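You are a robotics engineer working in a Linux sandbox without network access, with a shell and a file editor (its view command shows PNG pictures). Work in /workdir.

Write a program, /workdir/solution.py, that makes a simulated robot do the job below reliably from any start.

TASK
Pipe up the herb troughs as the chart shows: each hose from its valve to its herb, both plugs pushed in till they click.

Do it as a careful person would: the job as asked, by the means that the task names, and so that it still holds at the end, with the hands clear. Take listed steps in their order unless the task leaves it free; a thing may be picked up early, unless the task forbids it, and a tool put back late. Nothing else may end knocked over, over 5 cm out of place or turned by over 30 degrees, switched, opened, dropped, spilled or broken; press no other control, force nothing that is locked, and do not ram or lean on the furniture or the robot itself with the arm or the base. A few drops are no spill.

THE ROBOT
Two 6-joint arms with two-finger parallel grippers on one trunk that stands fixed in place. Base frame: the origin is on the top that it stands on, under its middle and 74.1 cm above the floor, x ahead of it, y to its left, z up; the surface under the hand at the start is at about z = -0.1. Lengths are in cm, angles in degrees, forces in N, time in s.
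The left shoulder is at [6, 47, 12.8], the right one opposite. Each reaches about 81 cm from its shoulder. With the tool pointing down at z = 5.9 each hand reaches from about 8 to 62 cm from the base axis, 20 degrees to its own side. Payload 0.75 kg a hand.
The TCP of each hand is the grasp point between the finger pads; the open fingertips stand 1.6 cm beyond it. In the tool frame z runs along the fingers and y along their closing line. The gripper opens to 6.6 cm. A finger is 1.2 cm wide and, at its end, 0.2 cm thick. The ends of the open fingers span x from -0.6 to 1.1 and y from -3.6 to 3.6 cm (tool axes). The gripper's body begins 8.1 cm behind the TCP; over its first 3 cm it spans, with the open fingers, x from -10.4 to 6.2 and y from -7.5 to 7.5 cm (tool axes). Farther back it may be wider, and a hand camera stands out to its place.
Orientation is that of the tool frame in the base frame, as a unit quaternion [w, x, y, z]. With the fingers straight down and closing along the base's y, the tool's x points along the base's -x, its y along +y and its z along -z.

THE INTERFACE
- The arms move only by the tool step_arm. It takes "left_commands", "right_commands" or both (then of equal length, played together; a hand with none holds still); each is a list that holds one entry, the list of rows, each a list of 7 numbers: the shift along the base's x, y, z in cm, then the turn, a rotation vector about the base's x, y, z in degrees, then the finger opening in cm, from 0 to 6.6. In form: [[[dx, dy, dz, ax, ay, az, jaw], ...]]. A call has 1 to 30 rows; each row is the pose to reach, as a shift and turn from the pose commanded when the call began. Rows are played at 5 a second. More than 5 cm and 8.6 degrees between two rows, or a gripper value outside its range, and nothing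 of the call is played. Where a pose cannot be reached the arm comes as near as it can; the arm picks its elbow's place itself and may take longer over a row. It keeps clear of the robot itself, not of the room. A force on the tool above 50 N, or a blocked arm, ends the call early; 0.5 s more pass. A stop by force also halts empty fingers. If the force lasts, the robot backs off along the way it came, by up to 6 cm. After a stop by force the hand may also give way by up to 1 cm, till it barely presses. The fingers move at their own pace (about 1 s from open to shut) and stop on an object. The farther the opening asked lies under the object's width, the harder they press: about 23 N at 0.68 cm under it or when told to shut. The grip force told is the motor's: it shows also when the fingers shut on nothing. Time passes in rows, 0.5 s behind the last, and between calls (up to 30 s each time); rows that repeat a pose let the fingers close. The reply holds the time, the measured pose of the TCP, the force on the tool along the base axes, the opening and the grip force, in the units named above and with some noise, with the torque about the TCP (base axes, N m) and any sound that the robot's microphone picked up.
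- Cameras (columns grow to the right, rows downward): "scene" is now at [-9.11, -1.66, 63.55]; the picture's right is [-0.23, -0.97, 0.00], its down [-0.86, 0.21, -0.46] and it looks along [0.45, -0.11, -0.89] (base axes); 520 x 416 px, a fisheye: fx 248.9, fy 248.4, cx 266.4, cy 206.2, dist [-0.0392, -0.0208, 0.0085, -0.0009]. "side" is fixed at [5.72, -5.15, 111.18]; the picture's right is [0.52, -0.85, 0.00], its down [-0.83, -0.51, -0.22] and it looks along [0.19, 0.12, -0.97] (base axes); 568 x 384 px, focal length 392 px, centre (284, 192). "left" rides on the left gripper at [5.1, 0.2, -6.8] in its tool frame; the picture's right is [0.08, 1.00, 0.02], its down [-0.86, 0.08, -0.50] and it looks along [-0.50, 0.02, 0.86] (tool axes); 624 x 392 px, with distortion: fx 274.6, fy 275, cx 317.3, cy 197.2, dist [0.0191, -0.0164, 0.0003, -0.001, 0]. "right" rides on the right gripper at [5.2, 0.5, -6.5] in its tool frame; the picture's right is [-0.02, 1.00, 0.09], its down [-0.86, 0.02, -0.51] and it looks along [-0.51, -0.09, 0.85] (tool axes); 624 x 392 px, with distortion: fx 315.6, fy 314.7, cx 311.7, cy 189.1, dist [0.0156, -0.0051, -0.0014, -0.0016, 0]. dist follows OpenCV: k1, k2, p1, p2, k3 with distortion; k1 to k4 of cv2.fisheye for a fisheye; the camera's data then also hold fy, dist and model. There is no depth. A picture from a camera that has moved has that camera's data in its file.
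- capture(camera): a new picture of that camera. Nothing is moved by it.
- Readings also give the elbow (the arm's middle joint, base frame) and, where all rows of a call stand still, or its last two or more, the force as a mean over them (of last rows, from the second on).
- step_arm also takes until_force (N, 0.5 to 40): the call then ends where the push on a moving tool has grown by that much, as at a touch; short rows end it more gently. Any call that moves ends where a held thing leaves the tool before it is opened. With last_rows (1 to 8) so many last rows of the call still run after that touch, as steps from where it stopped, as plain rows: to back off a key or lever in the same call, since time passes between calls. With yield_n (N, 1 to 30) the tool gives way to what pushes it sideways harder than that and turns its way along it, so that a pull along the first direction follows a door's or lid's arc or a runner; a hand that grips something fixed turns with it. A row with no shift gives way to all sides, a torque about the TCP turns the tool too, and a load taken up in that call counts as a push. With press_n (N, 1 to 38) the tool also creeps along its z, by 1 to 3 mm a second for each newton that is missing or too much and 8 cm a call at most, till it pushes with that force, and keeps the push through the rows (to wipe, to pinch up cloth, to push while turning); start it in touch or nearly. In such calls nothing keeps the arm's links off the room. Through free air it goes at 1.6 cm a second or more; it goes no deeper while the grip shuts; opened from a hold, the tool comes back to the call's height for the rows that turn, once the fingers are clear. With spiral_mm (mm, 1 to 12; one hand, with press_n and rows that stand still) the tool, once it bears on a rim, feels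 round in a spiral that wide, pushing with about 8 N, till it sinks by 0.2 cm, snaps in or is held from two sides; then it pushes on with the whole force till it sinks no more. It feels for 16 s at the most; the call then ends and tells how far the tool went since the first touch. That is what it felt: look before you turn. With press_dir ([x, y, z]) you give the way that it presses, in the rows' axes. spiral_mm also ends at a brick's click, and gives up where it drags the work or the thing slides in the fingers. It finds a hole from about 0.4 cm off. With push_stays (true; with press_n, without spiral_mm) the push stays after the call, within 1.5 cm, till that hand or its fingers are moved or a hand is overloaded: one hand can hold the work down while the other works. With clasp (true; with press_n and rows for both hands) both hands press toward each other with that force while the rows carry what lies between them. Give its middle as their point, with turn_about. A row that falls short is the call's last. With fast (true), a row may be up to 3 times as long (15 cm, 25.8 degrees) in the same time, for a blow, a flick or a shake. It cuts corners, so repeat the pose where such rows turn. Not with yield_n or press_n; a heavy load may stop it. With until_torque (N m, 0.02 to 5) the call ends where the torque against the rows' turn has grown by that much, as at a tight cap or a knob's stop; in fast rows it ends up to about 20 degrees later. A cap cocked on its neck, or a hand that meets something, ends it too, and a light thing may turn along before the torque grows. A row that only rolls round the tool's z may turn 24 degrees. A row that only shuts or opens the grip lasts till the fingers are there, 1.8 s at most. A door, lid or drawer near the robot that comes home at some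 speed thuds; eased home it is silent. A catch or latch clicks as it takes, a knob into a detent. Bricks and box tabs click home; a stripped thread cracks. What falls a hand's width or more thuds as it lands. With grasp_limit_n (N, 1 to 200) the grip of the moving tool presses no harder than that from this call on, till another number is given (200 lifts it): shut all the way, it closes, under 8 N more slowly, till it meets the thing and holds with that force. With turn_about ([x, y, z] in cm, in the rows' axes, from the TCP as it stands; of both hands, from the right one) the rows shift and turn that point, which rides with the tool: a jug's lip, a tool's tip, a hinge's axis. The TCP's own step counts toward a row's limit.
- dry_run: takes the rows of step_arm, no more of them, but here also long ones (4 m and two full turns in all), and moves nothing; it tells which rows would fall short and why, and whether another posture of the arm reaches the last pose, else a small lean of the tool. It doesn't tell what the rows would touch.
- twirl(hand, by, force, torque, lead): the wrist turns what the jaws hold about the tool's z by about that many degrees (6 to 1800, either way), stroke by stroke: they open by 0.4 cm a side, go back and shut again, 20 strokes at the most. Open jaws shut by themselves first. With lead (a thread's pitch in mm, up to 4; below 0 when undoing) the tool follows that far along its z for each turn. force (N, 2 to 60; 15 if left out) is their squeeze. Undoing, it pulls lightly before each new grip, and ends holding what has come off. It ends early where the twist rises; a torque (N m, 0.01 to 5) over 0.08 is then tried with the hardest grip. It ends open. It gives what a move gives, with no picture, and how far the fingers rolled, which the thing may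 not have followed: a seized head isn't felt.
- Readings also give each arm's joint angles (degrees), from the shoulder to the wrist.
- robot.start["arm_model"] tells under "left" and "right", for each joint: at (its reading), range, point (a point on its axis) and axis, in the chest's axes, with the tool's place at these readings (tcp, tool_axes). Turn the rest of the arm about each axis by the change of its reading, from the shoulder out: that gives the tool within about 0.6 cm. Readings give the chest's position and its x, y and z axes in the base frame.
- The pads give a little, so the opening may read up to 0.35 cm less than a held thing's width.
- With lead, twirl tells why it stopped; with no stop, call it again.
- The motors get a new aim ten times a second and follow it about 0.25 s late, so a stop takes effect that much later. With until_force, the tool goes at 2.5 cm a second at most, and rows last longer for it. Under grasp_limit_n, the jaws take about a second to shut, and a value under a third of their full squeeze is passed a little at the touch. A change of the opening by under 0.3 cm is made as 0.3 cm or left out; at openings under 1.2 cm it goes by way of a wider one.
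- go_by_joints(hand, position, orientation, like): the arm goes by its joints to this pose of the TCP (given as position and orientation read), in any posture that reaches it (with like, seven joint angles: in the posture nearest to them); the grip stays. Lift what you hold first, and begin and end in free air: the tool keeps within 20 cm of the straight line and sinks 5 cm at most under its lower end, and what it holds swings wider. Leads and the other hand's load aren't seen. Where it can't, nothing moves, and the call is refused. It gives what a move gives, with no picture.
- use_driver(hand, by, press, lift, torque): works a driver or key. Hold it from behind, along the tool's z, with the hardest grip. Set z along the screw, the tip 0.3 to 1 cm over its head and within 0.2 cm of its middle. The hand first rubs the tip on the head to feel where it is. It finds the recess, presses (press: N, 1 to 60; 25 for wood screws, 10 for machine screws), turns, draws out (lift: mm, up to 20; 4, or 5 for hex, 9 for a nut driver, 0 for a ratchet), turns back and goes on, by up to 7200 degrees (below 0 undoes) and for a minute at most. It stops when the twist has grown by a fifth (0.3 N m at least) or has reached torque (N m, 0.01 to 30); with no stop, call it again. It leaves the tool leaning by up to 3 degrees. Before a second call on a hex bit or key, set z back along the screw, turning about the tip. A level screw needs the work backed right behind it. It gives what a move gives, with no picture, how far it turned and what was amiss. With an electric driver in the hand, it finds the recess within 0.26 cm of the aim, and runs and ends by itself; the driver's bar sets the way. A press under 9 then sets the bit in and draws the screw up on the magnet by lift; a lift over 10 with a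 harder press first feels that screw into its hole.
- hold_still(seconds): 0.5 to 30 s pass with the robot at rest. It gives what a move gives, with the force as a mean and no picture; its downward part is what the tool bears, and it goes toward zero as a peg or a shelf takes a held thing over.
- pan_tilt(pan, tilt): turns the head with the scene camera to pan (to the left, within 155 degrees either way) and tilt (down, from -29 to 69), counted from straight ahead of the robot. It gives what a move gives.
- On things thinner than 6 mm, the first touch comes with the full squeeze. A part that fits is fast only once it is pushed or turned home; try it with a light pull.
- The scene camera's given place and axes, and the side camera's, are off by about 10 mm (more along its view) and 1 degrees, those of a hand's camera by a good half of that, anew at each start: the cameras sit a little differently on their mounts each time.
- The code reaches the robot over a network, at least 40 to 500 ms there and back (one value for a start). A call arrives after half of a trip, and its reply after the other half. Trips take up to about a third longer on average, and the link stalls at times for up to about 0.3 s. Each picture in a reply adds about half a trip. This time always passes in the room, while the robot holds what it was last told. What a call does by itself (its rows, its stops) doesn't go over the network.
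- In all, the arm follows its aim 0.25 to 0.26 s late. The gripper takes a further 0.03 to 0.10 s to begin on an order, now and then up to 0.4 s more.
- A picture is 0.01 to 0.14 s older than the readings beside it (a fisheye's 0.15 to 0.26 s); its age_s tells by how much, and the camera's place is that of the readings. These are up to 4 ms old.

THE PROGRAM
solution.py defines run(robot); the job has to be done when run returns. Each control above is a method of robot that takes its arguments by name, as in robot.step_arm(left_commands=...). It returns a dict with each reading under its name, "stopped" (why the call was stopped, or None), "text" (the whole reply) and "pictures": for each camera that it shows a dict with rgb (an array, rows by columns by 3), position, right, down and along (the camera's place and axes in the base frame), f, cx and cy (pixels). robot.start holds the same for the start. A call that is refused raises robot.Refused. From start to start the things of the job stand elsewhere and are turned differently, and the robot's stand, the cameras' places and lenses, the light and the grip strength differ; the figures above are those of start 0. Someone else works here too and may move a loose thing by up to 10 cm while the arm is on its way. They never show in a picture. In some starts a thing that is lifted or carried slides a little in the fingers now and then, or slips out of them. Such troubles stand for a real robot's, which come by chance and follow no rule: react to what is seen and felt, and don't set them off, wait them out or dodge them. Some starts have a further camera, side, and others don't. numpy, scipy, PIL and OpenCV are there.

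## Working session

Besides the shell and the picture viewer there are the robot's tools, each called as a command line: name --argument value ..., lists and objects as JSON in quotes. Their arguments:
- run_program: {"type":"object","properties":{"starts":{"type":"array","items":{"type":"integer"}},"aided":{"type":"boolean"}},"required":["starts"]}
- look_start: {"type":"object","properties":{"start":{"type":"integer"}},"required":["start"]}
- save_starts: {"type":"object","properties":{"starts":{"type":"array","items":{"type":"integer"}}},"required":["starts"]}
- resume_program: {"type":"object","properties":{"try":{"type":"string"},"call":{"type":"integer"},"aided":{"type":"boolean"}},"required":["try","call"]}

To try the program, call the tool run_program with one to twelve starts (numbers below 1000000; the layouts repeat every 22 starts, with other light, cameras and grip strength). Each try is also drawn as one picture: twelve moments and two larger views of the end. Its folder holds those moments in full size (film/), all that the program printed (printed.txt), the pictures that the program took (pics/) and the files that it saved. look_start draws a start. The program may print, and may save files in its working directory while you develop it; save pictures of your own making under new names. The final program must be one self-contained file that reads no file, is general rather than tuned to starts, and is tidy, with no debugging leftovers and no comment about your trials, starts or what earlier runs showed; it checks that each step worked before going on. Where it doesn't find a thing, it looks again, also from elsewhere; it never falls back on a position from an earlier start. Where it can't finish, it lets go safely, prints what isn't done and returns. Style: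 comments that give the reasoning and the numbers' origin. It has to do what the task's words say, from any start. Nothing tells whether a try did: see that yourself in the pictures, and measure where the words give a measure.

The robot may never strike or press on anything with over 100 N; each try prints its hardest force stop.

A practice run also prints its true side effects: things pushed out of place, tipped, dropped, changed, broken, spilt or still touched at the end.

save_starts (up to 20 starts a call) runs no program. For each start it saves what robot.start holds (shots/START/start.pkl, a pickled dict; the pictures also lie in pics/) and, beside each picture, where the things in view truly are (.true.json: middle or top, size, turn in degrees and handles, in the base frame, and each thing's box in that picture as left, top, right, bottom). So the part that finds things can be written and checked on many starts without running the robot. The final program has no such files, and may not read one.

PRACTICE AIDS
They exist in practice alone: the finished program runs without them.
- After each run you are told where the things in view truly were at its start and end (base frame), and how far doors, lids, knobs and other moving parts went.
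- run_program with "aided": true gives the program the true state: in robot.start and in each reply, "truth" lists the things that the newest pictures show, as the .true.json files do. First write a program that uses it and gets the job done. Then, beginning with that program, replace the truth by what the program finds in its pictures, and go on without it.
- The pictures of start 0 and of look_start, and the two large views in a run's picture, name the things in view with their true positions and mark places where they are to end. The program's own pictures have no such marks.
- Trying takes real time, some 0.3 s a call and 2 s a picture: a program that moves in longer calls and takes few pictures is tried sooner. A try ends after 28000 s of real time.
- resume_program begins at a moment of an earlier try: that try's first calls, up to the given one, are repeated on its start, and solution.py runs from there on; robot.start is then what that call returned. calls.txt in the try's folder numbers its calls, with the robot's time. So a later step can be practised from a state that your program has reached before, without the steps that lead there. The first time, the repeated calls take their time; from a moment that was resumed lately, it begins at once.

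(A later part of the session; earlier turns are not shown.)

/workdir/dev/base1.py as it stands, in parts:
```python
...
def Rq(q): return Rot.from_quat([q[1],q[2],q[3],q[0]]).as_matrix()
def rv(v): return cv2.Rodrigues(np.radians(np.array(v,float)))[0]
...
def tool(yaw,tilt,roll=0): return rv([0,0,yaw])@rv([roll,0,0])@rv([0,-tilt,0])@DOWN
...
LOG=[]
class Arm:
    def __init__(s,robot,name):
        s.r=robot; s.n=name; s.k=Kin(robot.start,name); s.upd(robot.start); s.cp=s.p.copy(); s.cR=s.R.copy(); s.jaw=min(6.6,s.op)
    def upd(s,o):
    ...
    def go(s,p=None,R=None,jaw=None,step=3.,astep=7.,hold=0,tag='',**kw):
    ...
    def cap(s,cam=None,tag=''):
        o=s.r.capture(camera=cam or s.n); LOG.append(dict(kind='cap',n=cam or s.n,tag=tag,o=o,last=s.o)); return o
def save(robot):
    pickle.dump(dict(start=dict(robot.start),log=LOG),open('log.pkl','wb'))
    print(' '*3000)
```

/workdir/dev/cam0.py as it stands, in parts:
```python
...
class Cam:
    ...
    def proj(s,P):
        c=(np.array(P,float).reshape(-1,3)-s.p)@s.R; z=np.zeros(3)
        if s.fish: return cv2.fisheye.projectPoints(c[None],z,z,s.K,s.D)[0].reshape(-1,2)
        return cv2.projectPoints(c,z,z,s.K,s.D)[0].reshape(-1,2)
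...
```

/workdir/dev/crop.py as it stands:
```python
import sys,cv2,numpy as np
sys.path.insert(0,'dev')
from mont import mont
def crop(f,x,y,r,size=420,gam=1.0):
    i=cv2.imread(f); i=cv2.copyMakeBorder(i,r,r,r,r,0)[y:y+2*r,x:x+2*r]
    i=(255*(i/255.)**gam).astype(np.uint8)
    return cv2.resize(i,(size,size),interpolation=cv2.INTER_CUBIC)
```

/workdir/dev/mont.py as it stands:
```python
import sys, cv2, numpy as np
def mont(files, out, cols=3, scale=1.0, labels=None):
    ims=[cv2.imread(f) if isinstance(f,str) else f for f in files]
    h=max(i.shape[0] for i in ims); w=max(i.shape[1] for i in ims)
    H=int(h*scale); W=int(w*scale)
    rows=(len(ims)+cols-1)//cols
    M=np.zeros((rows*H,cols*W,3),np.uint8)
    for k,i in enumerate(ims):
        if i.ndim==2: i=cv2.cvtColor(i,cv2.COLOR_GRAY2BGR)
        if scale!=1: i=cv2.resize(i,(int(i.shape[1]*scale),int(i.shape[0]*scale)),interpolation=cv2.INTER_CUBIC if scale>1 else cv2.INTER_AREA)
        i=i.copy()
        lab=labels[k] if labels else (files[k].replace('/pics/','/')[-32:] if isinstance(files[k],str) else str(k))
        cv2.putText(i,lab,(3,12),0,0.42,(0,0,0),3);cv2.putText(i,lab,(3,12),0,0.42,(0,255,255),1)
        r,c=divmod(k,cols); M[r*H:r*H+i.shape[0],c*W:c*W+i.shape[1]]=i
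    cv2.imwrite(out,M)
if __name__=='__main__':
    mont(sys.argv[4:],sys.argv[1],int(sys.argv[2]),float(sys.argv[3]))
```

run_program --starts '[1]' --aided true

```text
start 1: the program ran to its end; ended at 25 s after 24 calls; force stops 0; side effects: drip orange hose a is still touched; picture: runs/006_start1/film.png
truly, at the start (base frame, cm): drip hose with red plugs middle [28.0, 37.4, 0.0]; red hose plug middle [35.2, 47.6, 0.4], turned -59.0 degrees; red hose plug middle [38.8, 41.8, 0.4], turned -36.0 degrees; drip hose with blue plugs middle [17.2, 3.8, 0.2]; blue hose plug middle [21.6, 16.3, 0.4], turned -50.0 degrees; blue hose plug middle [30.7, 4.0, 0.6], turned -85.0 degrees; drip hose with yellow plugs middle [29.7, 3.2, 0.2]; yellow hose plug middle [40.8, 9.7, 0.4], turned -83.0 degrees; yellow hose plug middle [42.0, -0.6, 0.4], turned -84.0 degrees; drip hose with white plugs middle [27.6, 0.0, 0.3]; white hose plug middle [40.1, 4.8, 0.4], turned -102.0 degrees; white hose plug middle [38.5, -5.5, 0.4], turned -99.0 degrees; drip hose with orange plugs middle [28.0, -32.3, 0.0]; orange hose plug middle [36.6, -20.7, 0.4], turned -65.0 degrees; orange hose plug middle [41.5, -40.0, 0.4], turned -101.0 degrees; short herb trough middle [45.3, 28.5, 5.9], turned -86.0 degrees
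truly, at the end (base frame, cm): drip hose with red plugs middle [28.0, 37.4, 0.0]; red hose plug middle [35.2, 47.6, 0.4], turned -59.0 degrees; red hose plug middle [38.8, 41.8, 0.4], turned -36.0 degrees; drip hose with blue plugs middle [17.2, 3.8, 0.2]; blue hose plug middle [21.6, 16.3, 0.4], turned -50.0 degrees; blue hose plug middle [30.7, 4.0, 0.6], turned -85.0 degrees; drip hose with yellow plugs middle [29.7, 3.2, 0.2]; yellow hose plug middle [40.8, 9.7, 0.4], turned -83.0 degrees; yellow hose plug middle [42.0, -0.6, 0.4], turned -84.0 degrees; drip hose with white plugs middle [27.6, 0.0, 0.3]; white hose plug middle [40.1, 4.8, 0.4], turned -102.0 degrees; white hose plug middle [38.5, -5.5, 0.4], turned -99.0 degrees; drip hose with orange plugs middle [34.2, -36.5, 0.9]; orange hose plug middle [46.6, -29.5, 3.4], turned -70.0 degrees; orange hose plug middle [44.8, -41.8, 0.4], turned -87.0 degrees; long herb trough middle [53.1, -19.6, 6.1], turned -72.0 degrees
```

```bash
cd /workdir; cut -c1-200 runs/006_start1/printed.txt; python3 dev/mont.py view/a.png 3 1.0 $(ls runs/006_start1/pics/*.png | grep -v 000_)
```

```text
 left t 2.2 p [24.86 37.85 25.43] err [-0.14 -0.15  0.43] [-0.3  0.3 -0.3] F [ 5.7 -3.6  7.4] op 6.59 0.1 {}
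 right t 6.4 p [ 36.15 -21.07   8.78] err [-0.28 -0.29 -0.5 ] [-0.3  1.6  0.1] F [ 8.8  9.3 -0.8] op 3.0 0.1 {}
 right t 8.0 p [ 36.1  -21.05   5.16] err [-0.33 -0.27  0.88] [1.2 0.1 0.1] F [1.2 1.  4.8] op 3.0 0.0 {}
 right t 9.3 p [ 36.2  -20.98   4.78] err [-0.56 -0.47  0.5 ] [0.9 0.4 0.1] F [-8.  -6.4  0.3] op 3.0 0.0 {}
down right t 10.7 p [ 36.45 -20.82   4.18] err [-0.31 -0.31  0.9 ] [1.1 0.1 0.1] F [-0.1  0.3  4.8] op 3.0 0.0 {}
down right t 11.9 p [ 36.48 -20.82   3.23] err [-0.28 -0.31  0.95] [1.1 0.2 0.2] F [0.6 1.5 4.8] op 3.0 0.0 {}
down right t 13.2 p [ 36.52 -20.8    2.78] err [-0.24 -0.29  1.  ] [1.2 0.1 0.2] F [0.9 2.2 4.9] op 3.0 0.0 {}
down right t 14.4 p [ 36.53 -20.8    2.2 ] err [-0.23 -0.29  0.92] [1.  0.2 0.1] F [0.7 1.9 5.6] op 3.0 0.0 {}
down right t 15.7 p [ 36.56 -20.77   1.78] err [-0.2  -0.26  1.  ] [ 1.1  0.1 -0.1] F [1.7 0.1 5.1] op 3.0 0.1 {}
shut right t 17.5 p [ 36.48 -20.77   1.7 ] err [-0.28 -0.26  0.92] [1.4 0.2 0.5] F [-0.9  1.1  6.8] op 1.3 33.4 {}
 right t 19.1 p [ 36.12 -21.14   5.93] err [-0.64 -0.63 -0.85] [-0.2  2.   0.5] F [-0.8  1.5 -7.7] op 1.27 32.9 {}
 right t 21.2 p [ 41.09 -31.35   4.09] err [-0.32 -0.4  -0.09] [0.7 1.4 0.5] F [ 8.7  5.3 -1.2] op 1.27 32.8 {}
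 right t 22.8 p [ 44.72 -30.12   4.75] err [-0.5  -0.41  0.57] [1.2 0.2 0.4] F [-11.2  -2.7  -1. ] op 1.27 33.1 {}
 right t 24.3 p [ 46.55 -29.57   4.71] err [-0.57 -0.48  0.53] [1.2 0.2 0.4] F [-11.   -3.4  -0.2] op 1.27 32.4 {}
                                                                                                                                                                                                        
```

View /workdir/view/a.png

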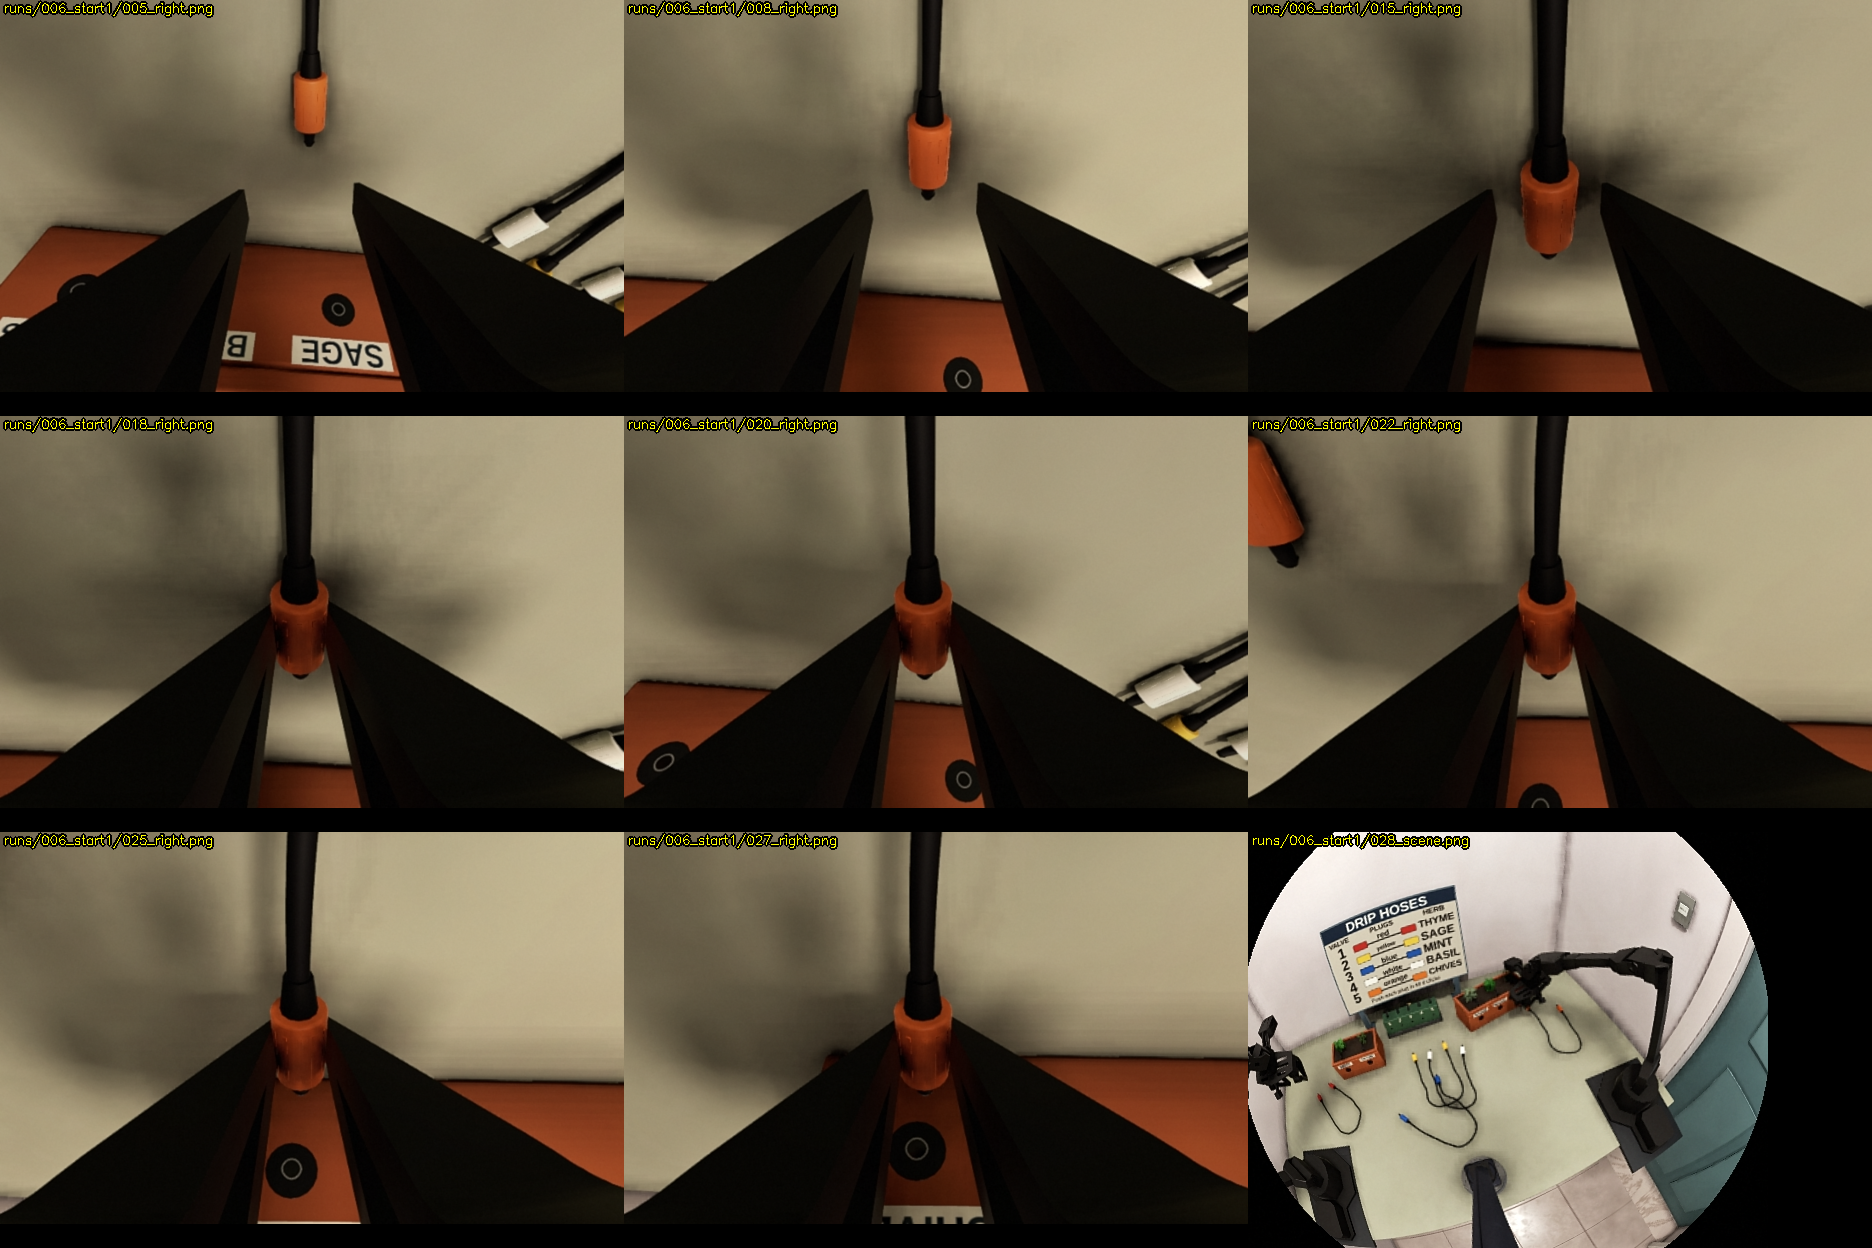

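```bash
cd /workdir; python3 - <<'EOF'
import sys; sys.path.insert(0,'/workdir/dev')
from base1 import *; from cam0 import *
D=pickle.load(open('runs/006_start1/log.pkl','rb'))
for e in D['log'][-12:]:
    o=e['o']; t=[t for t in o['truth'] if t['name']=='orange hose plug'][0]
    if e['kind']=='go':
        R=Rq(o['right_orientation']); print(t['centre'],t['yaw'],t['tilt'],t['foot_top_z'],'in tool',(np.array(t['centre'])-o['right_position'])@R)
P='runs/006_start1/pics/'
A=np.zeros((3,3));b=np.zeros(3);cs=[]
for n,uv in (('022',(292.5,389.5)),('025',(291,336.5)),('027',(292.5,316.5))):
    c=Cam(json.load(open(P+n+'_right.json'))); r=c.ray(uv)[0]; M=np.eye(3)-np.outer(r,r); A+=M; b+=M@c.p; cs.append(c)
X=np.linalg.solve(A,b); print(X,[( (X-c.p)@c.R, c.proj(X)) for c in cs])
EOF
tail -5 runs/006_start1/calls.txt
```

```text
[36.6, -20.7, 0.4] -63.0 90 [-0.3, 1.1] in tool [ 0.14 -0.02  1.3 ]
[36.3, -21.2, 4.6] -63.0 88 [3.8, 5.4] in tool [ 0.1  -0.15  1.33]
[41.1, -31.3, 2.8] -70.0 88 [2.0, 3.6] in tool [0.22 0.02 1.27]
[44.8, -30.0, 3.5] -70.0 89 [2.7, 4.2] in tool [0.15 0.06 1.25]
[46.6, -29.5, 3.4] -70.0 89 [2.7, 4.1] in tool [0.21 0.02 1.3 ]
[ 50.78 -29.08   5.19] [(array([-0.09,  9.6 , 14.53]), array([[296.53, 389.56]])), (array([-0.32,  6.2 , 12.58]), array([[290.56, 336.26]])), (array([-0.39,  4.83, 11.25]), array([[287.83, 316.69]]))]
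20 22.8 s step_arm
21 22.9 s capture
22 24.3 s step_arm
23 24.4 s capture
24 24.6 s capture
```

```bash
cd /workdir; cat runs/006_start1/pics/027_right.json; python3 -c "
import sys; sys.path.insert(0,'dev')
from crop import *
P='runs/006_start1/pics/'
mont([crop(P+'005_right.png',310,100,60,600,gam=.5),crop(P+'015_right.png',300,200,75,600,gam=.5),crop(P+'020_right.png',300,200,75,600,gam=.5)],'view/a.png',3)
"
cat dev/base1.py > solution.py; cat >> solution.py <<'EOF'
def run(robot):
    A=Arm(robot,'right')
    R=tool(18,12); n=rv([0,0,18])[:,0]; s=np.array([51.1,-27.8,3.3])-0.9*R[:,2]
    A.cp=s-4*n; A.cR=R; A.jaw=0
    for i in range(5):
        A.go(A.cp+[0,0,.5],hold=2)
    A.cap()
    A.go(A.cp+n*1.,hold=2); A.cap()
    o=A.go(hold=2,press_n=25,spiral_mm=6,press_dir=list(n)); print(o['text']); A.cap()
    print([t for t in o['truth'] if t['name']=='orange hose plug' or 'trough' in t['name']])
    A.go(hold=2); A.go(jaw=2.5,hold=2); o=A.cap()
    print([t for t in o['truth'] if t['name']=='orange hose plug' or 'trough' in t['name']])
    save(robot)
EOF
sed -i 's/s.k=Kin(robot.start,name);/s.k=Kin(robot.start,name) if "arm_model" in robot.start else None;/' solution.py dev/base1.py
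```

```text
{"position": [39.97, -31.97, 10.17], "right": [-0.2685, 0.9618, 0.0532], "down": [0.7161, 0.1624, 0.6788], "along": [0.6443, 0.2205, -0.7324], "f": 306.0, "cx": 298.5, "cy": 184.2, "fy": 306.2, "dist": [0.036, -0.0054, 0.0001, -0.0002, 0], "model": "radial", "age_s": 0.033}
```

View /workdir/view/a.png

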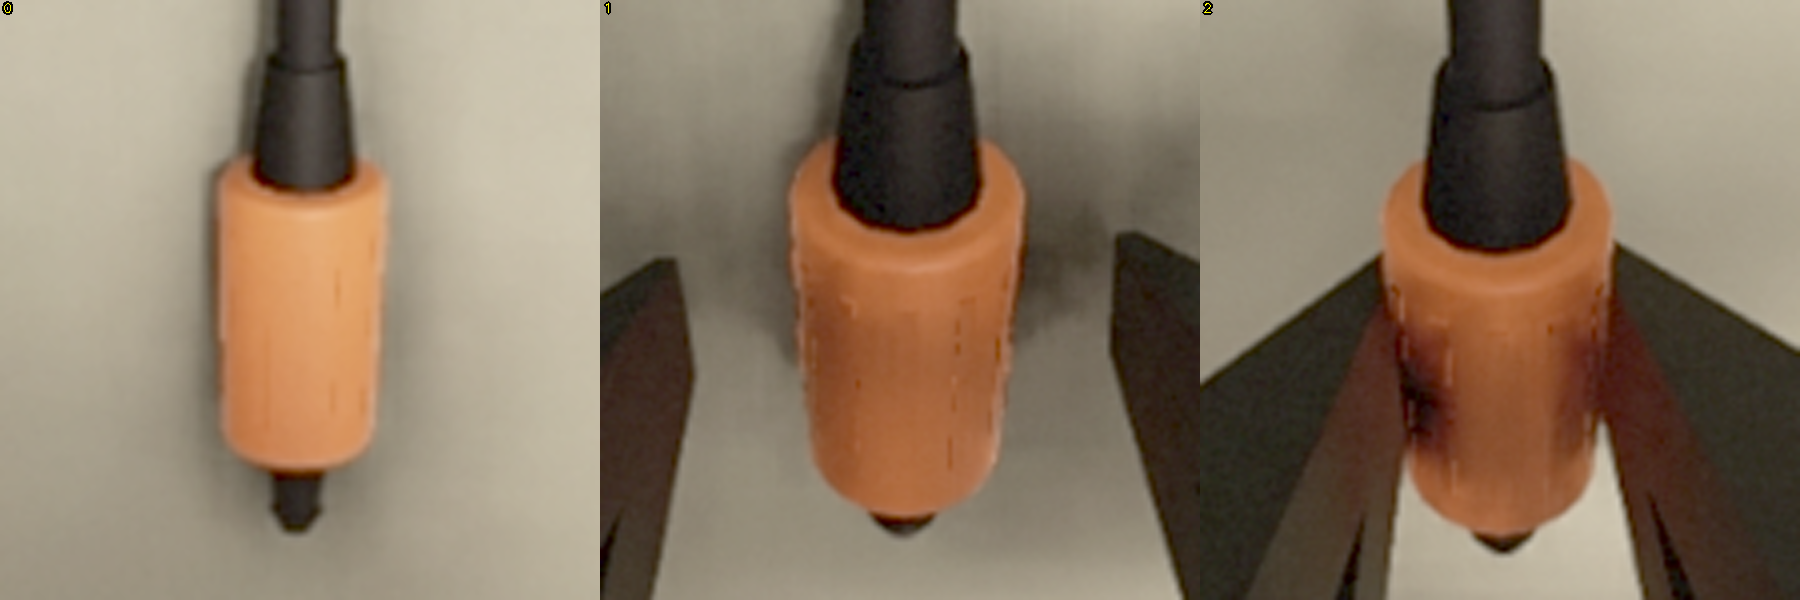

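resume_program --try "runs/006_start1" --call 22 --aided true

```text
start 1: the program ran to its end; ended at 50 s after 13 calls; force stops 0; side effects: drip trough b is still touched; picture: runs/007_start1/film.png
truly, at the start (base frame, cm): drip hose with red plugs middle [28.0, 37.4, 0.0]; red hose plug middle [35.2, 47.6, 0.4], turned -59.0 degrees; red hose plug middle [38.8, 41.8, 0.4], turned -36.0 degrees; drip hose with blue plugs middle [17.2, 3.8, 0.2]; blue hose plug middle [21.6, 16.3, 0.4], turned -50.0 degrees; blue hose plug middle [30.7, 4.0, 0.6], turned -85.0 degrees; drip hose with yellow plugs middle [29.7, 3.2, 0.2]; yellow hose plug middle [40.8, 9.7, 0.4], turned -83.0 degrees; yellow hose plug middle [42.0, -0.6, 0.4], turned -84.0 degrees; drip hose with white plugs middle [27.6, 0.0, 0.3]; white hose plug middle [40.1, 4.8, 0.4], turned -102.0 degrees; white hose plug middle [38.5, -5.5, 0.4], turned -99.0 degrees; drip hose with orange plugs middle [28.0, -32.3, 0.0]; orange hose plug middle [36.6, -20.7, 0.4], turned -65.0 degrees; orange hose plug middle [41.5, -40.0, 0.4], turned -101.0 degrees; short herb trough middle [45.3, 28.5, 5.9], turned -86.0 degrees
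truly, at the end (base frame, cm): drip hose with red plugs middle [28.0, 37.4, 0.0]; red hose plug middle [35.2, 47.6, 0.4], turned -59.0 degrees; red hose plug middle [38.8, 41.8, 0.4], turned -36.0 degrees; drip hose with blue plugs middle [17.2, 3.8, 0.2]; blue hose plug middle [21.6, 16.3, 0.4], turned -50.0 degrees; blue hose plug middle [30.7, 4.0, 0.6], turned -85.0 degrees; drip hose with yellow plugs middle [29.7, 3.2, 0.2]; yellow hose plug middle [40.8, 9.7, 0.4], turned -83.0 degrees; yellow hose plug middle [42.0, -0.6, 0.4], turned -84.0 degrees; drip hose with white plugs middle [27.6, 0.0, 0.3]; white hose plug middle [40.1, 4.8, 0.4], turned -102.0 degrees; white hose plug middle [38.5, -5.5, 0.4], turned -99.0 degrees; drip hose with orange plugs middle [41.4, -34.4, 0.0]; orange hose plug middle [55.1, -28.0, 0.4], turned -88.0 degrees; orange hose plug middle [49.5, -46.4, 0.4], turned -121.0 degrees; long herb trough middle [56.6, -18.3, 6.1], turned -52.0 degrees
```

```bash
cd /workdir; grep -v "^left\|^chest" runs/007_start1/printed.txt | cut -c1-420; python3 dev/mont.py view/a.png 2 1.0 $(ls runs/007_start1/pics/*.png | tail -4)
```

```text
 right t 25.5 p [ 46.59 -29.56   4.93] err [-0.53 -0.47  0.25] [1.  0.5 0.4] F [-8.6 -2.7 -1.7] op 1.27 32.8 {}
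 right t 26.7 p [ 46.58 -29.56   5.1 ] err [-0.54 -0.47 -0.08] [0.8 0.8 0.4] F [-5.5 -2.2 -2.8] op 1.27 32.8 {}
 right t 28.0 p [ 46.48 -29.62   5.21] err [-0.64 -0.53 -0.47] [0.7 1.4 0.5] F [-3.4  0.1 -4.8] op 1.27 32.9 {}
 right t 29.2 p [ 46.45 -29.61   5.41] err [-0.67 -0.52 -0.77] [0.5 1.7 0.5] F [-2.5 -1.7 -5.5] op 1.27 33.0 {}
 right t 30.5 p [ 46.5  -29.6    5.61] err [-0.62 -0.51 -1.07] [0.4 2.1 0.5] F [ 0.6  0.4 -7.3] op 1.27 32.8 {}
 right t 31.9 p [ 47.54 -29.16   6.9 ] err [-0.53 -0.38  0.22] [1.  0.6 0.4] F [-8.4 -3.1 -1.5] op 1.27 33.2 {}
 right t 46.4 p [ 55.23 -27.64   7.44] err [7.16 1.14 0.76] [ 0.6  2.  -0.3] F [-19.5  -6.9  -1.4] op 1.27 32.2 {'the right tool went since the first touch': [6.44, 1.08, 0.28]}
time: 46.4
right_position: [55.23, -27.64, 7.44]
right_orientation: [0.087, -0.152, 0.984, 0.024]
right_contact_force: [-19.5, -6.9, -1.4]
right_mean force: [-19.18, -7.44, 0.94]
right_moment: [0.0, -0.19, -0.06]
right_opening: 1.27
right_gripper_force: 32.2
right_joint angles: [21.3, 30.9, 0.0, 75.4, 0.5, 63.4, 3.6]
right_elbow: [25.08, -39.61, 35.49]
right joints allow a turn about the tool's z of: [170.0, -170.0]
the right tool went since the first touch: [6.44, 1.08, 0.28]
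head pan, tilt: [-20.1, 50.0]
[{'name': 'orange hose plug', 'centre': [55.1, -27.6, 6.1], 'size': [1.4, 1.4, 4.5], 'yaw': -70.0, 'tilt': 94, 'foot_top_z': [5.2, 7.0]}, {'name': 'orange hose plug', 'centre': [49.4, -46.4, 0.4], 'size': [1.4, 1.4, 4.5], 'yaw': -117.0, 'tilt': 90, 'foot_top_z': [-0.5, 1.2]}, {'name': 'long herb trough', 'centre': [56.6, -18.3, 6.1], 'size': [23.7, 9.4, 13.0], 'yaw': -52.0, 'tilt': 0, 'foot_top_z': [-0.3, 12.6]}]
 right t 47.9 p [ 55.23 -27.64   7.45] err [7.16 1.14 0.77] [ 0.6  2.  -0.3] F [-18.6  -7.3  -1.6] op 1.27 33.1 {}
 right t 49.3 p [ 55.56 -27.5    7.75] err [7.49 1.28 1.07] [ 0.8  1.3 -0.3] F [ 0.4 -0.5  3.8] op 2.48 0.1 {'heard': 'thud'}
[{'name': 'orange hose plug', 'centre': [55.1, -28.0, 0.4], 'size': [1.4, 1.4, 4.5], 'yaw': -88.0, 'tilt': 90, 'foot_top_z': [-0.3, 1.1]}, {'name': 'orange hose plug', 'centre': [49.5, -46.4, 0.4], 'size': [1.4, 1.4, 4.5], 'yaw': -121.0, 'tilt': 90, 'foot_top_z': [-0.3, 1.1]}, {'name': 'long herb trough', 'centre': [56.6, -18.3, 6.1], 'size': [23.7, 9.4, 13.0], 'yaw': -52.0, 'tilt': 0, 'foot_top_z': [-0.3, 12.6]}]
                                                                                                                                                                                                                                                                                                                                                                                                                                    
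```

View /workdir/view/a.png

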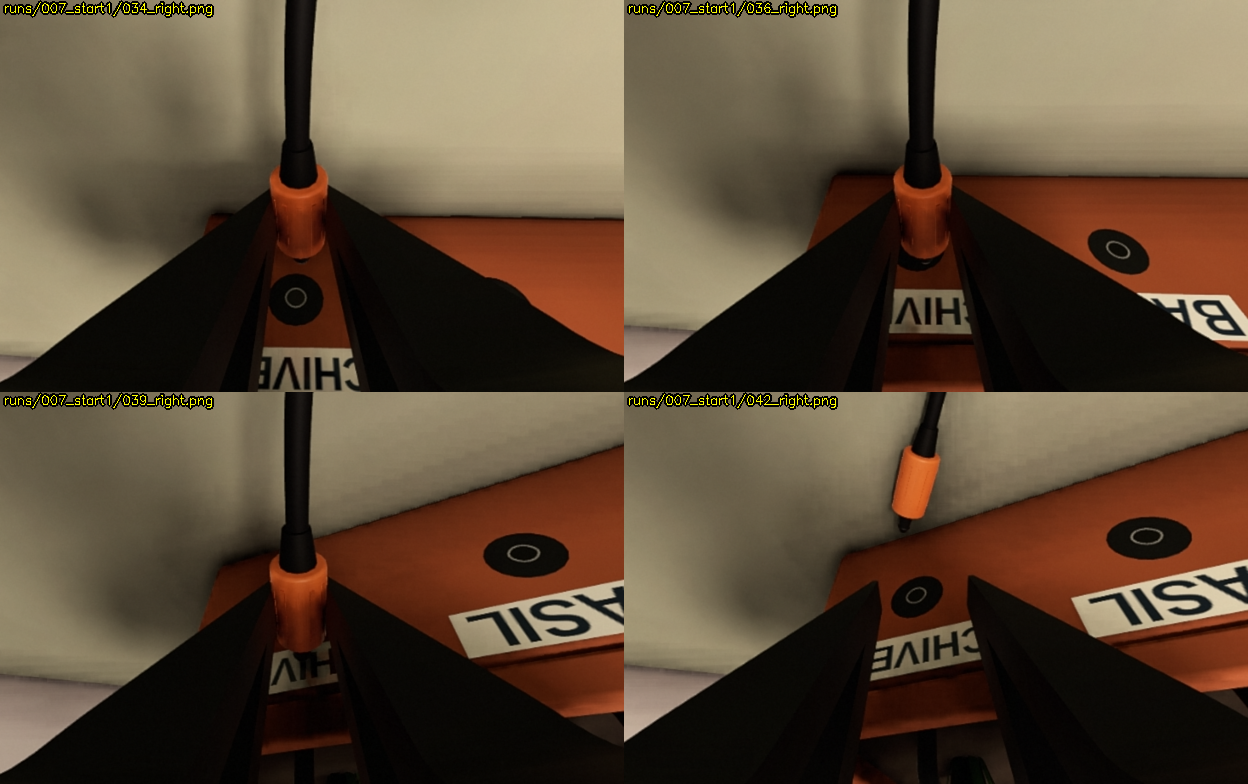

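```bash
cd /workdir; grep "^{'name'" runs/004_start1/printed.txt | grep -v plug | cut -c1-150
cat dev/base1.py > solution.py; cat >> solution.py <<'EOF'
def run(robot):
    L=Arm(robot,'left'); R=Arm(robot,'right'); T={}; P=[]
    def note(o):
        for t in o['truth']:
            if 'plug' not in t['name']: T[t['name']]=t
            elif 'hose plug' in t['name'] and all(np.linalg.norm(np.subtract(t['centre'],p['centre']))>1 for p in P): P.append(t)
    def park(A):
        s=1 if A is L else -1
        A.go([A.cp[0],A.cp[1],max(A.cp[2],22)],tag='quiet'); A.go([24,s*50,27],tool(0,10),6.6,tag='park')
    note(robot.start)
    park(L); park(R)
    robot.pan_tilt(pan=0,tilt=52); L.go(hold=1,tag='quiet'); note(L.cap('scene','top'))
    robot.pan_tilt(pan=0,tilt=30); L.go(hold=1,tag='quiet'); note(L.cap('scene','chart'))
    for A,s in ((L,1),(R,-1)):
        A.go([32,s*25,18],tool(0,25),hold=2,tag='quiet'); note(A.cap(tag='far'))
        A.go([33,s*3,16],tool(0,25),hold=2,tag='quiet'); note(A.cap(tag='far'))
        for name in ('valve block','short herb trough' if s>0 else 'long herb trough'):
            if name not in T: print('no',name); continue
            t=T[name]; y=t['yaw']+90; n=rv([0,0,y])[:,0]; c=np.array([*t['centre'][:2],0])-4.3*n
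            for d,z,ti in ((17,13,28),(8,9,25)):
                A.go(c-d*n+[0,0,z+5],tool(y,ti),tag='quiet')
                A.go(c-d*n+[0,0,z],tool(y,ti),hold=2,tag=name); note(A.cap(tag=name))
            A.go(A.cp+[0,0,9],tag='quiet')
        for p in P:
            c=np.array(p['centre'])
            if c[1]*s>0:
                Rt=tool(p['yaw']+90,5); n=rv([0,0,p['yaw']+90])[:,0]
                A.go(c+[0,0,12]-2*n,Rt,6.6,tag='quiet'); A.go(c+[0,0,5.5]-2*n,Rt,hold=2,tag='plug'); A.cap(tag='plug')
                A.go(c+[0,0,12]-2*n,tag='quiet')
        park(A)
    LOG.append(dict(kind='truth',T=T,P=P))
    save(robot)
EOF
```

```text
{'name': 'short herb trough', 'centre': [45.3, 28.5, 5.9], 'size': [17.1, 9.4, 12.5], 'yaw': -86.0, 'tilt': 0, 'foot_top_z': [-0.3, 12.1]}
```

run_program --starts '[0,2,4,6,9,11,13,17]' --aided true

```text
start 0: the program ran to its end; ended at 112 s after 90 calls; force stops 0; side effects: none; picture: runs/008_start0/film.png
truly, at the start (base frame, cm): drip hose with red plugs middle [31.9, 39.8, 0.2]; red hose plug middle [40.9, 47.7, 0.6], turned -75.0 degrees; red hose plug middle [44.0, 41.6, 0.6], turned -50.0 degrees; drip hose with blue plugs middle [12.9, 17.9, 0.2]; blue hose plug middle [25.2, 15.7, 0.6], turned -122.0 degrees; blue hose plug middle [19.5, 6.4, 0.6], turned -144.0 degrees; drip hose with yellow plugs middle [24.1, -12.9, 0.2]; yellow hose plug middle [34.0, -5.9, 0.6], turned -77.0 degrees; yellow hose plug middle [36.7, -13.4, 0.6], turned -78.0 degrees; drip hose with white plugs middle [18.3, -4.1, 0.4]; white hose plug middle [31.1, -4.4, 1.7], turned -102.0 degrees; white hose plug middle [27.6, -4.7, 0.6], turned -64.0 degrees; drip hose with orange plugs middle [17.9, -26.5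, 0.2]; orange hose plug middle [32.3, -25.1, 0.6], turned -123.0 degrees; orange hose plug middle [23.1, -39.7, 0.6], turned -119.0 degrees; short herb trough middle [42.9, 21.0, 6.1], turned -151.0 degrees
truly, at the end (base frame, cm): drip hose with red plugs middle [31.9, 39.8, 0.2]; red hose plug middle [40.9, 47.7, 0.6], turned -75.0 degrees; red hose plug middle [44.0, 41.6, 0.6], turned -50.0 degrees; drip hose with blue plugs middle [12.9, 17.9, 0.2]; blue hose plug middle [25.2, 15.7, 0.6], turned -122.0 degrees; blue hose plug middle [19.5, 6.4, 0.6], turned -144.0 degrees; drip hose with yellow plugs middle [24.1, -12.9, 0.2]; yellow hose plug middle [34.0, -5.9, 0.6], turned -77.0 degrees; yellow hose plug middle [36.7, -13.4, 0.6], turned -78.0 degrees; drip hose with white plugs middle [18.3, -4.1, 0.4]; white hose plug middle [31.1, -4.4, 1.7], turned -102.0 degrees; white hose plug middle [27.6, -4.7, 0.6], turned -64.0 degrees; drip hose with orange plugs middle [17.9, -26.5, 0.2]; orange hose plug middle [32.3, -25.1, 0.6], turned -123.0 degrees; orange hose plug middle [23.1, -39.7, 0.6], turned -119.0 degrees; long herb trough middle [47.0, -28.3, 6.4], turned -61.0 degrees

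start 2: the program ran to its end; ended at 109 s after 90 calls; force stops 0; side effects: none; picture: runs/008_start2/film.png
truly, at the start (base frame, cm): drip hose with red plugs middle [14.9, 21.9, -0.2]; red hose plug middle [26.4, 28.2, 0.0], turned -84.0 degrees; red hose plug middle [26.8, 14.7, 0.1], turned -109.0 degrees; drip hose with blue plugs middle [26.5, 14.4, -0.3]; blue hose plug middle [36.8, 18.5, 0.0], turned -91.0 degrees; blue hose plug middle [39.1, 14.4, 0.0], turned -69.0 degrees; drip hose with yellow plugs middle [23.3, 3.3, -0.3]; yellow hose plug middle [35.9, 5.2, 0.0], turned -107.0 degrees; yellow hose plug middle [33.4, -4.7, 0.0], turned -105.0 degrees; drip hose with white plugs middle [27.6, -24.9, -0.2]; white hose plug middle [32.6, -12.3, 0.0], turned -49.0 degrees; white hose plug middle [42.9, -26.9, 0.0], turned -71.0 degrees; drip hose with orange plugs middle [25.5, -38.7, -0.3]; orange hose plug middle [32.3, -25.9, 0.0], turned -54.0 degrees; orange hose plug middle [39.4, -41.0, 0.0], turned -71.0 degrees; long herb trough middle [51.7, -29.0, 6.0], turned -101.0 degrees
truly, at the end (base frame, cm): drip hose with red plugs middle [14.9, 21.9, -0.2]; red hose plug middle [26.4, 28.2, 0.0], turned -84.0 degrees; red hose plug middle [26.8, 14.7, 0.1], turned -109.0 degrees; drip hose with blue plugs middle [26.5, 14.4, -0.3]; blue hose plug middle [36.8, 18.5, 0.0], turned -91.0 degrees; blue hose plug middle [39.1, 14.4, 0.0], turned -69.0 degrees; drip hose with yellow plugs middle [23.3, 3.3, -0.3]; yellow hose plug middle [35.9, 5.2, 0.0], turned -107.0 degrees; yellow hose plug middle [33.4, -4.7, 0.0], turned -105.0 degrees; drip hose with white plugs middle [27.6, -24.9, -0.2]; white hose plug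 middle [32.6, -12.3, 0.0], turned -49.0 degrees; white hose plug middle [42.9, -26.9, 0.0], turned -71.0 degrees; drip hose with orange plugs middle [25.5, -38.7, -0.3]; orange hose plug middle [32.3, -25.9, 0.0], turned -54.0 degrees; orange hose plug middle [39.4, -41.0, 0.0], turned -71.0 degrees; long herb trough middle [51.7, -29.0, 6.0], turned -101.0 degrees

start 4: the program ran to its end; ended at 130 s after 90 calls; force stops 0; side effects: none; picture: runs/008_start4/film.png
truly, at the start (base frame, cm): drip hose with red plugs middle [19.4, 29.5, -0.3]; red hose plug middle [27.6, 41.3, 0.1], turned -62.0 degrees; red hose plug middle [32.7, 25.9, 0.1], turned -70.0 degrees; drip hose with blue plugs middle [20.5, 10.1, -0.1]; blue hose plug middle [32.6, 10.6, 0.1], turned -115.0 degrees; blue hose plug middle [31.0, 3.4, 0.1], turned -97.0 degrees; drip hose with yellow plugs middle [24.9, 0.8, -0.3]; yellow hose plug middle [36.5, 6.4, 0.1], turned -88.0 degrees; yellow hose plug middle [36.9, -4.0, 0.1], turned -88.0 degrees; drip hose with white plugs middle [24.0, -22.5, -0.3]; white hose plug middle [27.4, -9.5, 0.1], turned -44.0 degrees; white hose plug middle [37.9, -20.0, 0.1], turned -59.0 degrees; drip hose with orange plugs middle [28.3, -35.1, -0.3]; orange hose plug middle [40.2, -30.3, 0.1], turned -97.0 degrees; orange hose plug middle [39.9, -39.5, 0.1], turned -84.0 degrees; short herb trough middle [48.3, 25.0, 5.7], turned -63.0 degrees
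truly, at the end (base frame, cm): drip hose with red plugs middle [19.4, 29.5, -0.3]; red hose plug middle [27.6, 41.3, 0.1], turned -62.0 degrees; red hose plug middle [32.7, 25.9, 0.1], turned -70.0 degrees; drip hose with blue plugs middle [20.5, 10.1, -0.1]; blue hose plug middle [32.6, 10.6, 0.1], turned -115.0 degrees; blue hose plug middle [31.0, 3.4, 0.1], turned -97.0 degrees; drip hose with yellow plugs middle [24.9, 0.8, -0.3]; yellow hose plug middle [36.5, 6.4, 0.1], turned -88.0 degrees; yellow hose plug middle [36.9, -4.0, 0.1], turned -88.0 degrees; drip hose with white plugs middle [24.0, -22.5, -0.3]; white hose plug middle [27.4, -9.5, 0.1], turned -44.0 degrees; white hose plug middle [37.9, -20.0, 0.1], turned -59.0 degrees; drip hose with orange plugs middle [28.3, -35.1, -0.3]; orange hose plug middle [40.2, -30.3, 0.1], turned -97.0 degrees; orange hose plug middle [39.9, -39.5, 0.1], turned -84.0 degrees; long herb trough middle [52.1, -29.8, 6.0], turned -105.0 degrees

start 6: the program ran to its end; ended at 132 s after 90 calls; force stops 3, the hardest at 51 N; side effects: none; picture: runs/008_start6/film.png
truly, at the start (base frame, cm): drip hose with red plugs middle [31.5, 31.1, -0.4]; red hose plug middle [44.1, 38.9, 0.0], turned -78.0 degrees; red hose plug middle [41.9, 23.8, 0.0], turned -81.0 degrees; drip hose with blue plugs middle [22.1, 9.8, -0.2]; blue hose plug middle [33.7, 16.2, 0.0], turned -74.0 degrees; blue hose plug middle [32.1, 6.2, 0.2], turned -103.0 degrees; drip hose with yellow plugs middle [31.4, 4.9, -0.3]; yellow hose plug middle [44.1, 6.9, 0.0], turned -105.0 degrees; yellow hose plug middle [41.5, -3.1, 0.0], turned -105.0 degrees; drip hose with white plugs middle [27.1, -20.1, -0.4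]; white hose plug middle [32.0, -8.1, 0.0], turned -35.0 degrees; white hose plug middle [40.0, -17.3, 0.0], turned -65.0 degrees; drip hose with orange plugs middle [24.7, -41.1, -0.4]; orange hose plug middle [23.5, -29.4, 0.0], turned -3.0 degrees; orange hose plug middle [30.8, -29.9, 0.0], turned -3.0 degrees; short herb trough middle [55.4, 23.8, 5.7], turned -115.0 degrees
truly, at the end (base frame, cm): drip hose with red plugs middle [31.5, 31.1, -0.4]; red hose plug middle [44.1, 38.9, 0.0], turned -78.0 degrees; red hose plug middle [41.9, 23.8, 0.0], turned -81.0 degrees; drip hose with blue plugs middle [22.1, 9.8, -0.2]; blue hose plug middle [33.7, 16.2, 0.0], turned -74.0 degrees; blue hose plug middle [32.1, 6.2, 0.2], turned -103.0 degrees; drip hose with yellow plugs middle [31.4, 4.9, -0.3]; yellow hose plug middle [44.1, 6.9, 0.0], turned -105.0 degrees; yellow hose plug middle [41.5, -3.1, 0.0], turned -105.0 degrees; drip hose with white plugs middle [27.1, -20.1, -0.4]; white hose plug middle [32.0, -8.1, 0.0], turned -35.0 degrees; white hose plug middle [40.0, -17.3, 0.0], turned -65.0 degrees; drip hose with orange plugs middle [24.7, -41.1, -0.4]; orange hose plug middle [23.5, -29.4, 0.0], turned -3.0 degrees; orange hose plug middle [30.8, -29.9, 0.0], turned -3.0 degrees; long herb trough middle [54.8, -29.9, 6.0], turned -151.0 degrees

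start 9: the program ran to its end; ended at 137 s after 90 calls; force stops 0; side effects: none; picture: runs/008_start9/film.png
truly, at the start (base frame, cm): drip hose with red plugs middle [35.9, 40.5, -0.5]; red hose plug middle [50.2, 41.9, -0.1], turned -111.0 degrees; red hose plug middle [39.7, 25.9, -0.1], turned -145.0 degrees; drip hose with blue plugs middle [20.0, 19.1, -0.5]; blue hose plug middle [31.9, 20.7, -0.1], turned -111.0 degrees; blue hose plug middle [30.7, 11.5, -0.1], turned -103.0 degrees; drip hose with yellow plugs middle [32.6, 1.8, -0.4]; yellow hose plug middle [46.2, -1.0, -0.1], turned -136.0 degrees; yellow hose plug middle [37.1, -10.3, -0.1], turned -125.0 degrees; drip hose with white plugs middle [25.7, -8.9, -0.5]; white hose plug middle [36.0, -14.8, -0.1], turned -147.0 degrees; white hose plug middle [31.0, -20.2, -0.1], turned -130.0 degrees; drip hose with orange plugs middle [21.5, -32.8, -0.5]; orange hose plug middle [34.6, -34.2, -0.1], turned -116.0 degrees; orange hose plug middle [30.0, -40.7, -0.1], turned -102.0 degrees; short herb trough middle [53.3, 23.0, 5.3], turned -81.0 degrees
truly, at the end (base frame, cm): drip hose with red plugs middle [35.9, 40.5, -0.5]; red hose plug middle [50.2, 41.9, -0.1], turned -111.0 degrees; red hose plug middle [39.7, 25.9, -0.1], turned -145.0 degrees; drip hose with blue plugs middle [20.0, 19.1, -0.5]; blue hose plug middle [31.9, 20.7, -0.1], turned -111.0 degrees; blue hose plug middle [30.7, 11.5, -0.1], turned -103.0 degrees; drip hose with yellow plugs middle [32.6, 1.8, -0.4]; yellow hose plug middle [46.2, -1.0, -0.1], turned -136.0 degrees; yellow hose plug middle [37.1, -10.3, -0.1], turned -125.0 degrees; drip hose with white plugs middle [25.7,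 -8.9, -0.5]; white hose plug middle [36.0, -14.8, -0.1], turned -147.0 degrees; white hose plug middle [31.0, -20.2, -0.1], turned -130.0 degrees; drip hose with orange plugs middle [21.5, -32.8, -0.5]; orange hose plug middle [34.6, -34.2, -0.1], turned -116.0 degrees; orange hose plug middle [30.0, -40.7, -0.1], turned -102.0 degrees; long herb trough middle [50.9, -31.8, 5.6], turned -70.0 degrees

start 11: the program ran to its end; ended at 115 s after 90 calls; force stops 1, the hardest at 63 N; side effects: none; picture: runs/008_start11/film.png
truly, at the start (base frame, cm): drip hose with red plugs middle [26.6, 37.6, -0.3]; red hose plug middle [40.4, 40.6, -0.1], turned -96.0 degrees; red hose plug middle [35.5, 31.9, 0.0], turned -91.0 degrees; drip hose with blue plugs middle [28.0, 25.9, -0.3]; blue hose plug middle [40.2, 23.5, -0.1], turned -127.0 degrees; blue hose plug middle [34.9, 14.5, -0.1], turned -126.0 degrees; drip hose with yellow plugs middle [25.3, -6.2, -0.5]; yellow hose plug middle [37.2, -1.2, -0.1], turned -91.0 degrees; yellow hose plug middle [37.0, -11.6, -0.1], turned -91.0 degrees; drip hose with white plugs middle [21.5, -2.9, -0.3]; white hose plug middle [33.6, 2.7, -0.1], turned -89.0 degrees; white hose plug middle [32.9, -8.2, -0.1], turned -87.0 degrees; drip hose with orange plugs middle [18.4, -22.9, -0.5]; orange hose plug middle [32.1, -19.9, -0.1], turned -97.0 degrees; orange hose plug middle [27.5, -31.9, -0.1], turned -107.0 degrees; valve block middle [49.7, 2.1, 4.0], turned -114.0 degrees
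truly, at the end (base frame, cm): drip hose with red plugs middle [26.6, 37.6, -0.3]; red hose plug middle [40.4, 40.6, -0.1], turned -96.0 degrees; red hose plug middle [35.5, 31.9, 0.0], turned -91.0 degrees; drip hose with blue plugs middle [28.0, 25.9, -0.3]; blue hose plug middle [40.2, 23.5, -0.1], turned -127.0 degrees; blue hose plug middle [34.9, 14.5, -0.1], turned -126.0 degrees; drip hose with yellow plugs middle [25.3, -6.2, -0.5]; yellow hose plug middle [37.2, -1.2, -0.1], turned -91.0 degrees; yellow hose plug middle [37.0, -11.6, -0.1], turned -91.0 degrees; drip hose with white plugs middle [21.5, -2.9, -0.3]; white hose plug middle [33.6, 2.7, -0.1], turned -89.0 degrees; white hose plug middle [32.9, -8.2, -0.1], turned -87.0 degrees; drip hose with orange plugs middle [18.4, -22.9, -0.5]; orange hose plug middle [32.1, -19.9, -0.1], turned -97.0 degrees; orange hose plug middle [27.5, -31.9, -0.1], turned -107.0 degrees; short herb trough middle [50.5, 27.2, 5.7], turned -89.0 degrees

start 13: the program ran to its end; ended at 106 s after 90 calls; force stops 2, the hardest at 51 N; side effects: none; picture: runs/008_start13/film.png
truly, at the start (base frame, cm): drip hose with red plugs middle [10.6, 23.0, -0.4]; red hose plug middle [23.2, 28.1, 0.0], turned -87.0 degrees; red hose plug middle [21.2, 16.3, 0.0], turned -86.0 degrees; drip hose with blue plugs middle [12.9, 2.8, -0.4]; blue hose plug middle [21.6, 14.4, 0.0], turned -65.0 degrees; blue hose plug middle [26.3, -3.0, 0.0], turned -81.0 degrees; drip hose with yellow plugs middle [20.5, 0.8, -0.2]; yellow hose plug middle [35.5, -0.1, 0.0], turned -104.0 degrees; yellow hose plug middle [21.2, -14.0, 0.0], turned -143.0 degrees; drip hose with white plugs middle [19.4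, -11.9, -0.4]; white hose plug middle [30.9, -6.1, 0.0], turned -87.0 degrees; white hose plug middle [31.4, -16.5, 0.0], turned -87.0 degrees; drip hose with orange plugs middle [22.3, -26.1, -0.4]; orange hose plug middle [33.0, -30.1, 0.0], turned -135.0 degrees; orange hose plug middle [30.6, -35.7, 0.0], turned -119.0 degrees; short herb trough middle [43.6, 27.3, 5.6], turned -92.0 degrees
truly, at the end (base frame, cm): drip hose with red plugs middle [10.6, 23.0, -0.4]; red hose plug middle [23.2, 28.1, 0.0], turned -87.0 degrees; red hose plug middle [21.2, 16.3, 0.0], turned -86.0 degrees; drip hose with blue plugs middle [12.9, 2.8, -0.4]; blue hose plug middle [21.6, 14.4, 0.0], turned -65.0 degrees; blue hose plug middle [26.3, -3.0, 0.0], turned -81.0 degrees; drip hose with yellow plugs middle [20.5, 0.8, -0.2]; yellow hose plug middle [35.5, -0.1, 0.0], turned -104.0 degrees; yellow hose plug middle [21.2, -14.0, 0.0], turned -143.0 degrees; drip hose with white plugs middle [19.4, -11.9, -0.4]; white hose plug middle [30.9, -6.1, 0.0], turned -87.0 degrees; white hose plug middle [31.4, -16.5, 0.0], turned -87.0 degrees; drip hose with orange plugs middle [22.3, -26.1, -0.4]; orange hose plug middle [33.0, -30.1, 0.0], turned -135.0 degrees; orange hose plug middle [30.6, -35.7, 0.0], turned -119.0 degrees; short herb trough middle [43.6, 27.3, 5.6], turned -92.0 degrees

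start 17: the program ran to its end; ended at 101 s after 90 calls; force stops 2, the hardest at 57 N; side effects: none; picture: runs/008_start17/film.png
truly, at the start (base frame, cm): drip hose with red plugs middle [28.3, 36.8, 0.2]; red hose plug middle [39.4, 34.3, 0.5], turned -131.0 degrees; red hose plug middle [37.7, 28.4, 0.5], turned -112.0 degrees; drip hose with blue plugs middle [30.0, 14.8, 0.2]; blue hose plug middle [37.2, 25.9, 0.5], turned -59.0 degrees; blue hose plug middle [43.8, 13.7, 0.5], turned -72.0 degrees; drip hose with yellow plugs middle [26.6, -2.3, 0.2]; yellow hose plug middle [34.9, 7.6, 0.5], turned -64.0 degrees; yellow hose plug middle [39.4, -1.8, 0.5], turned -64.0 degrees; drip hose with white plugs middle [20.5, -4.3, 0.3]; white hose plug middle [32.9, -1.2, 0.6], turned -98.0 degrees; white hose plug middle [30.9, -12.6, 0.5], turned -109.0 degrees; drip hose with orange plugs middle [18.2, -15.5, 0.2]; orange hose plug middle [29.6, -15.2, 0.5], turned -119.0 degrees; orange hose plug middle [28.9, -23.4, 0.5], turned -104.0 degrees; short herb trough middle [52.4, 24.2, 6.1], turned -110.0 degrees
truly, at the end (base frame, cm): drip hose with red plugs middle [28.3, 36.8, 0.2]; red hose plug middle [39.4, 34.3, 0.5], turned -131.0 degrees; red hose plug middle [37.7, 28.4, 0.5], turned -112.0 degrees; drip hose with blue plugs middle [30.0, 14.8, 0.2]; blue hose plug middle [37.2, 25.9, 0.5], turned -59.0 degrees; blue hose plug middle [43.8, 13.7, 0.5], turned -72.0 degrees; drip hose with yellow plugs middle [26.6, -2.3, 0.2]; yellow hose plug middle [34.9, 7.6, 0.5], turned -64.0 degrees; yellow hose plug middle [39.4, -1.8, 0.5], turned -64.0 degrees; drip hose with white plugs middle [20.5, -4.3, 0.3];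 white hose plug middle [32.9, -1.2, 0.6], turned -98.0 degrees; white hose plug middle [30.9, -12.6, 0.5], turned -109.0 degrees; drip hose with orange plugs middle [18.2, -15.5, 0.2]; orange hose plug middle [29.6, -15.2, 0.5], turned -119.0 degrees; orange hose plug middle [28.9, -23.4, 0.5], turned -104.0 degrees; long herb trough middle [44.3, -24.7, 6.3], turned -88.0 degrees
```

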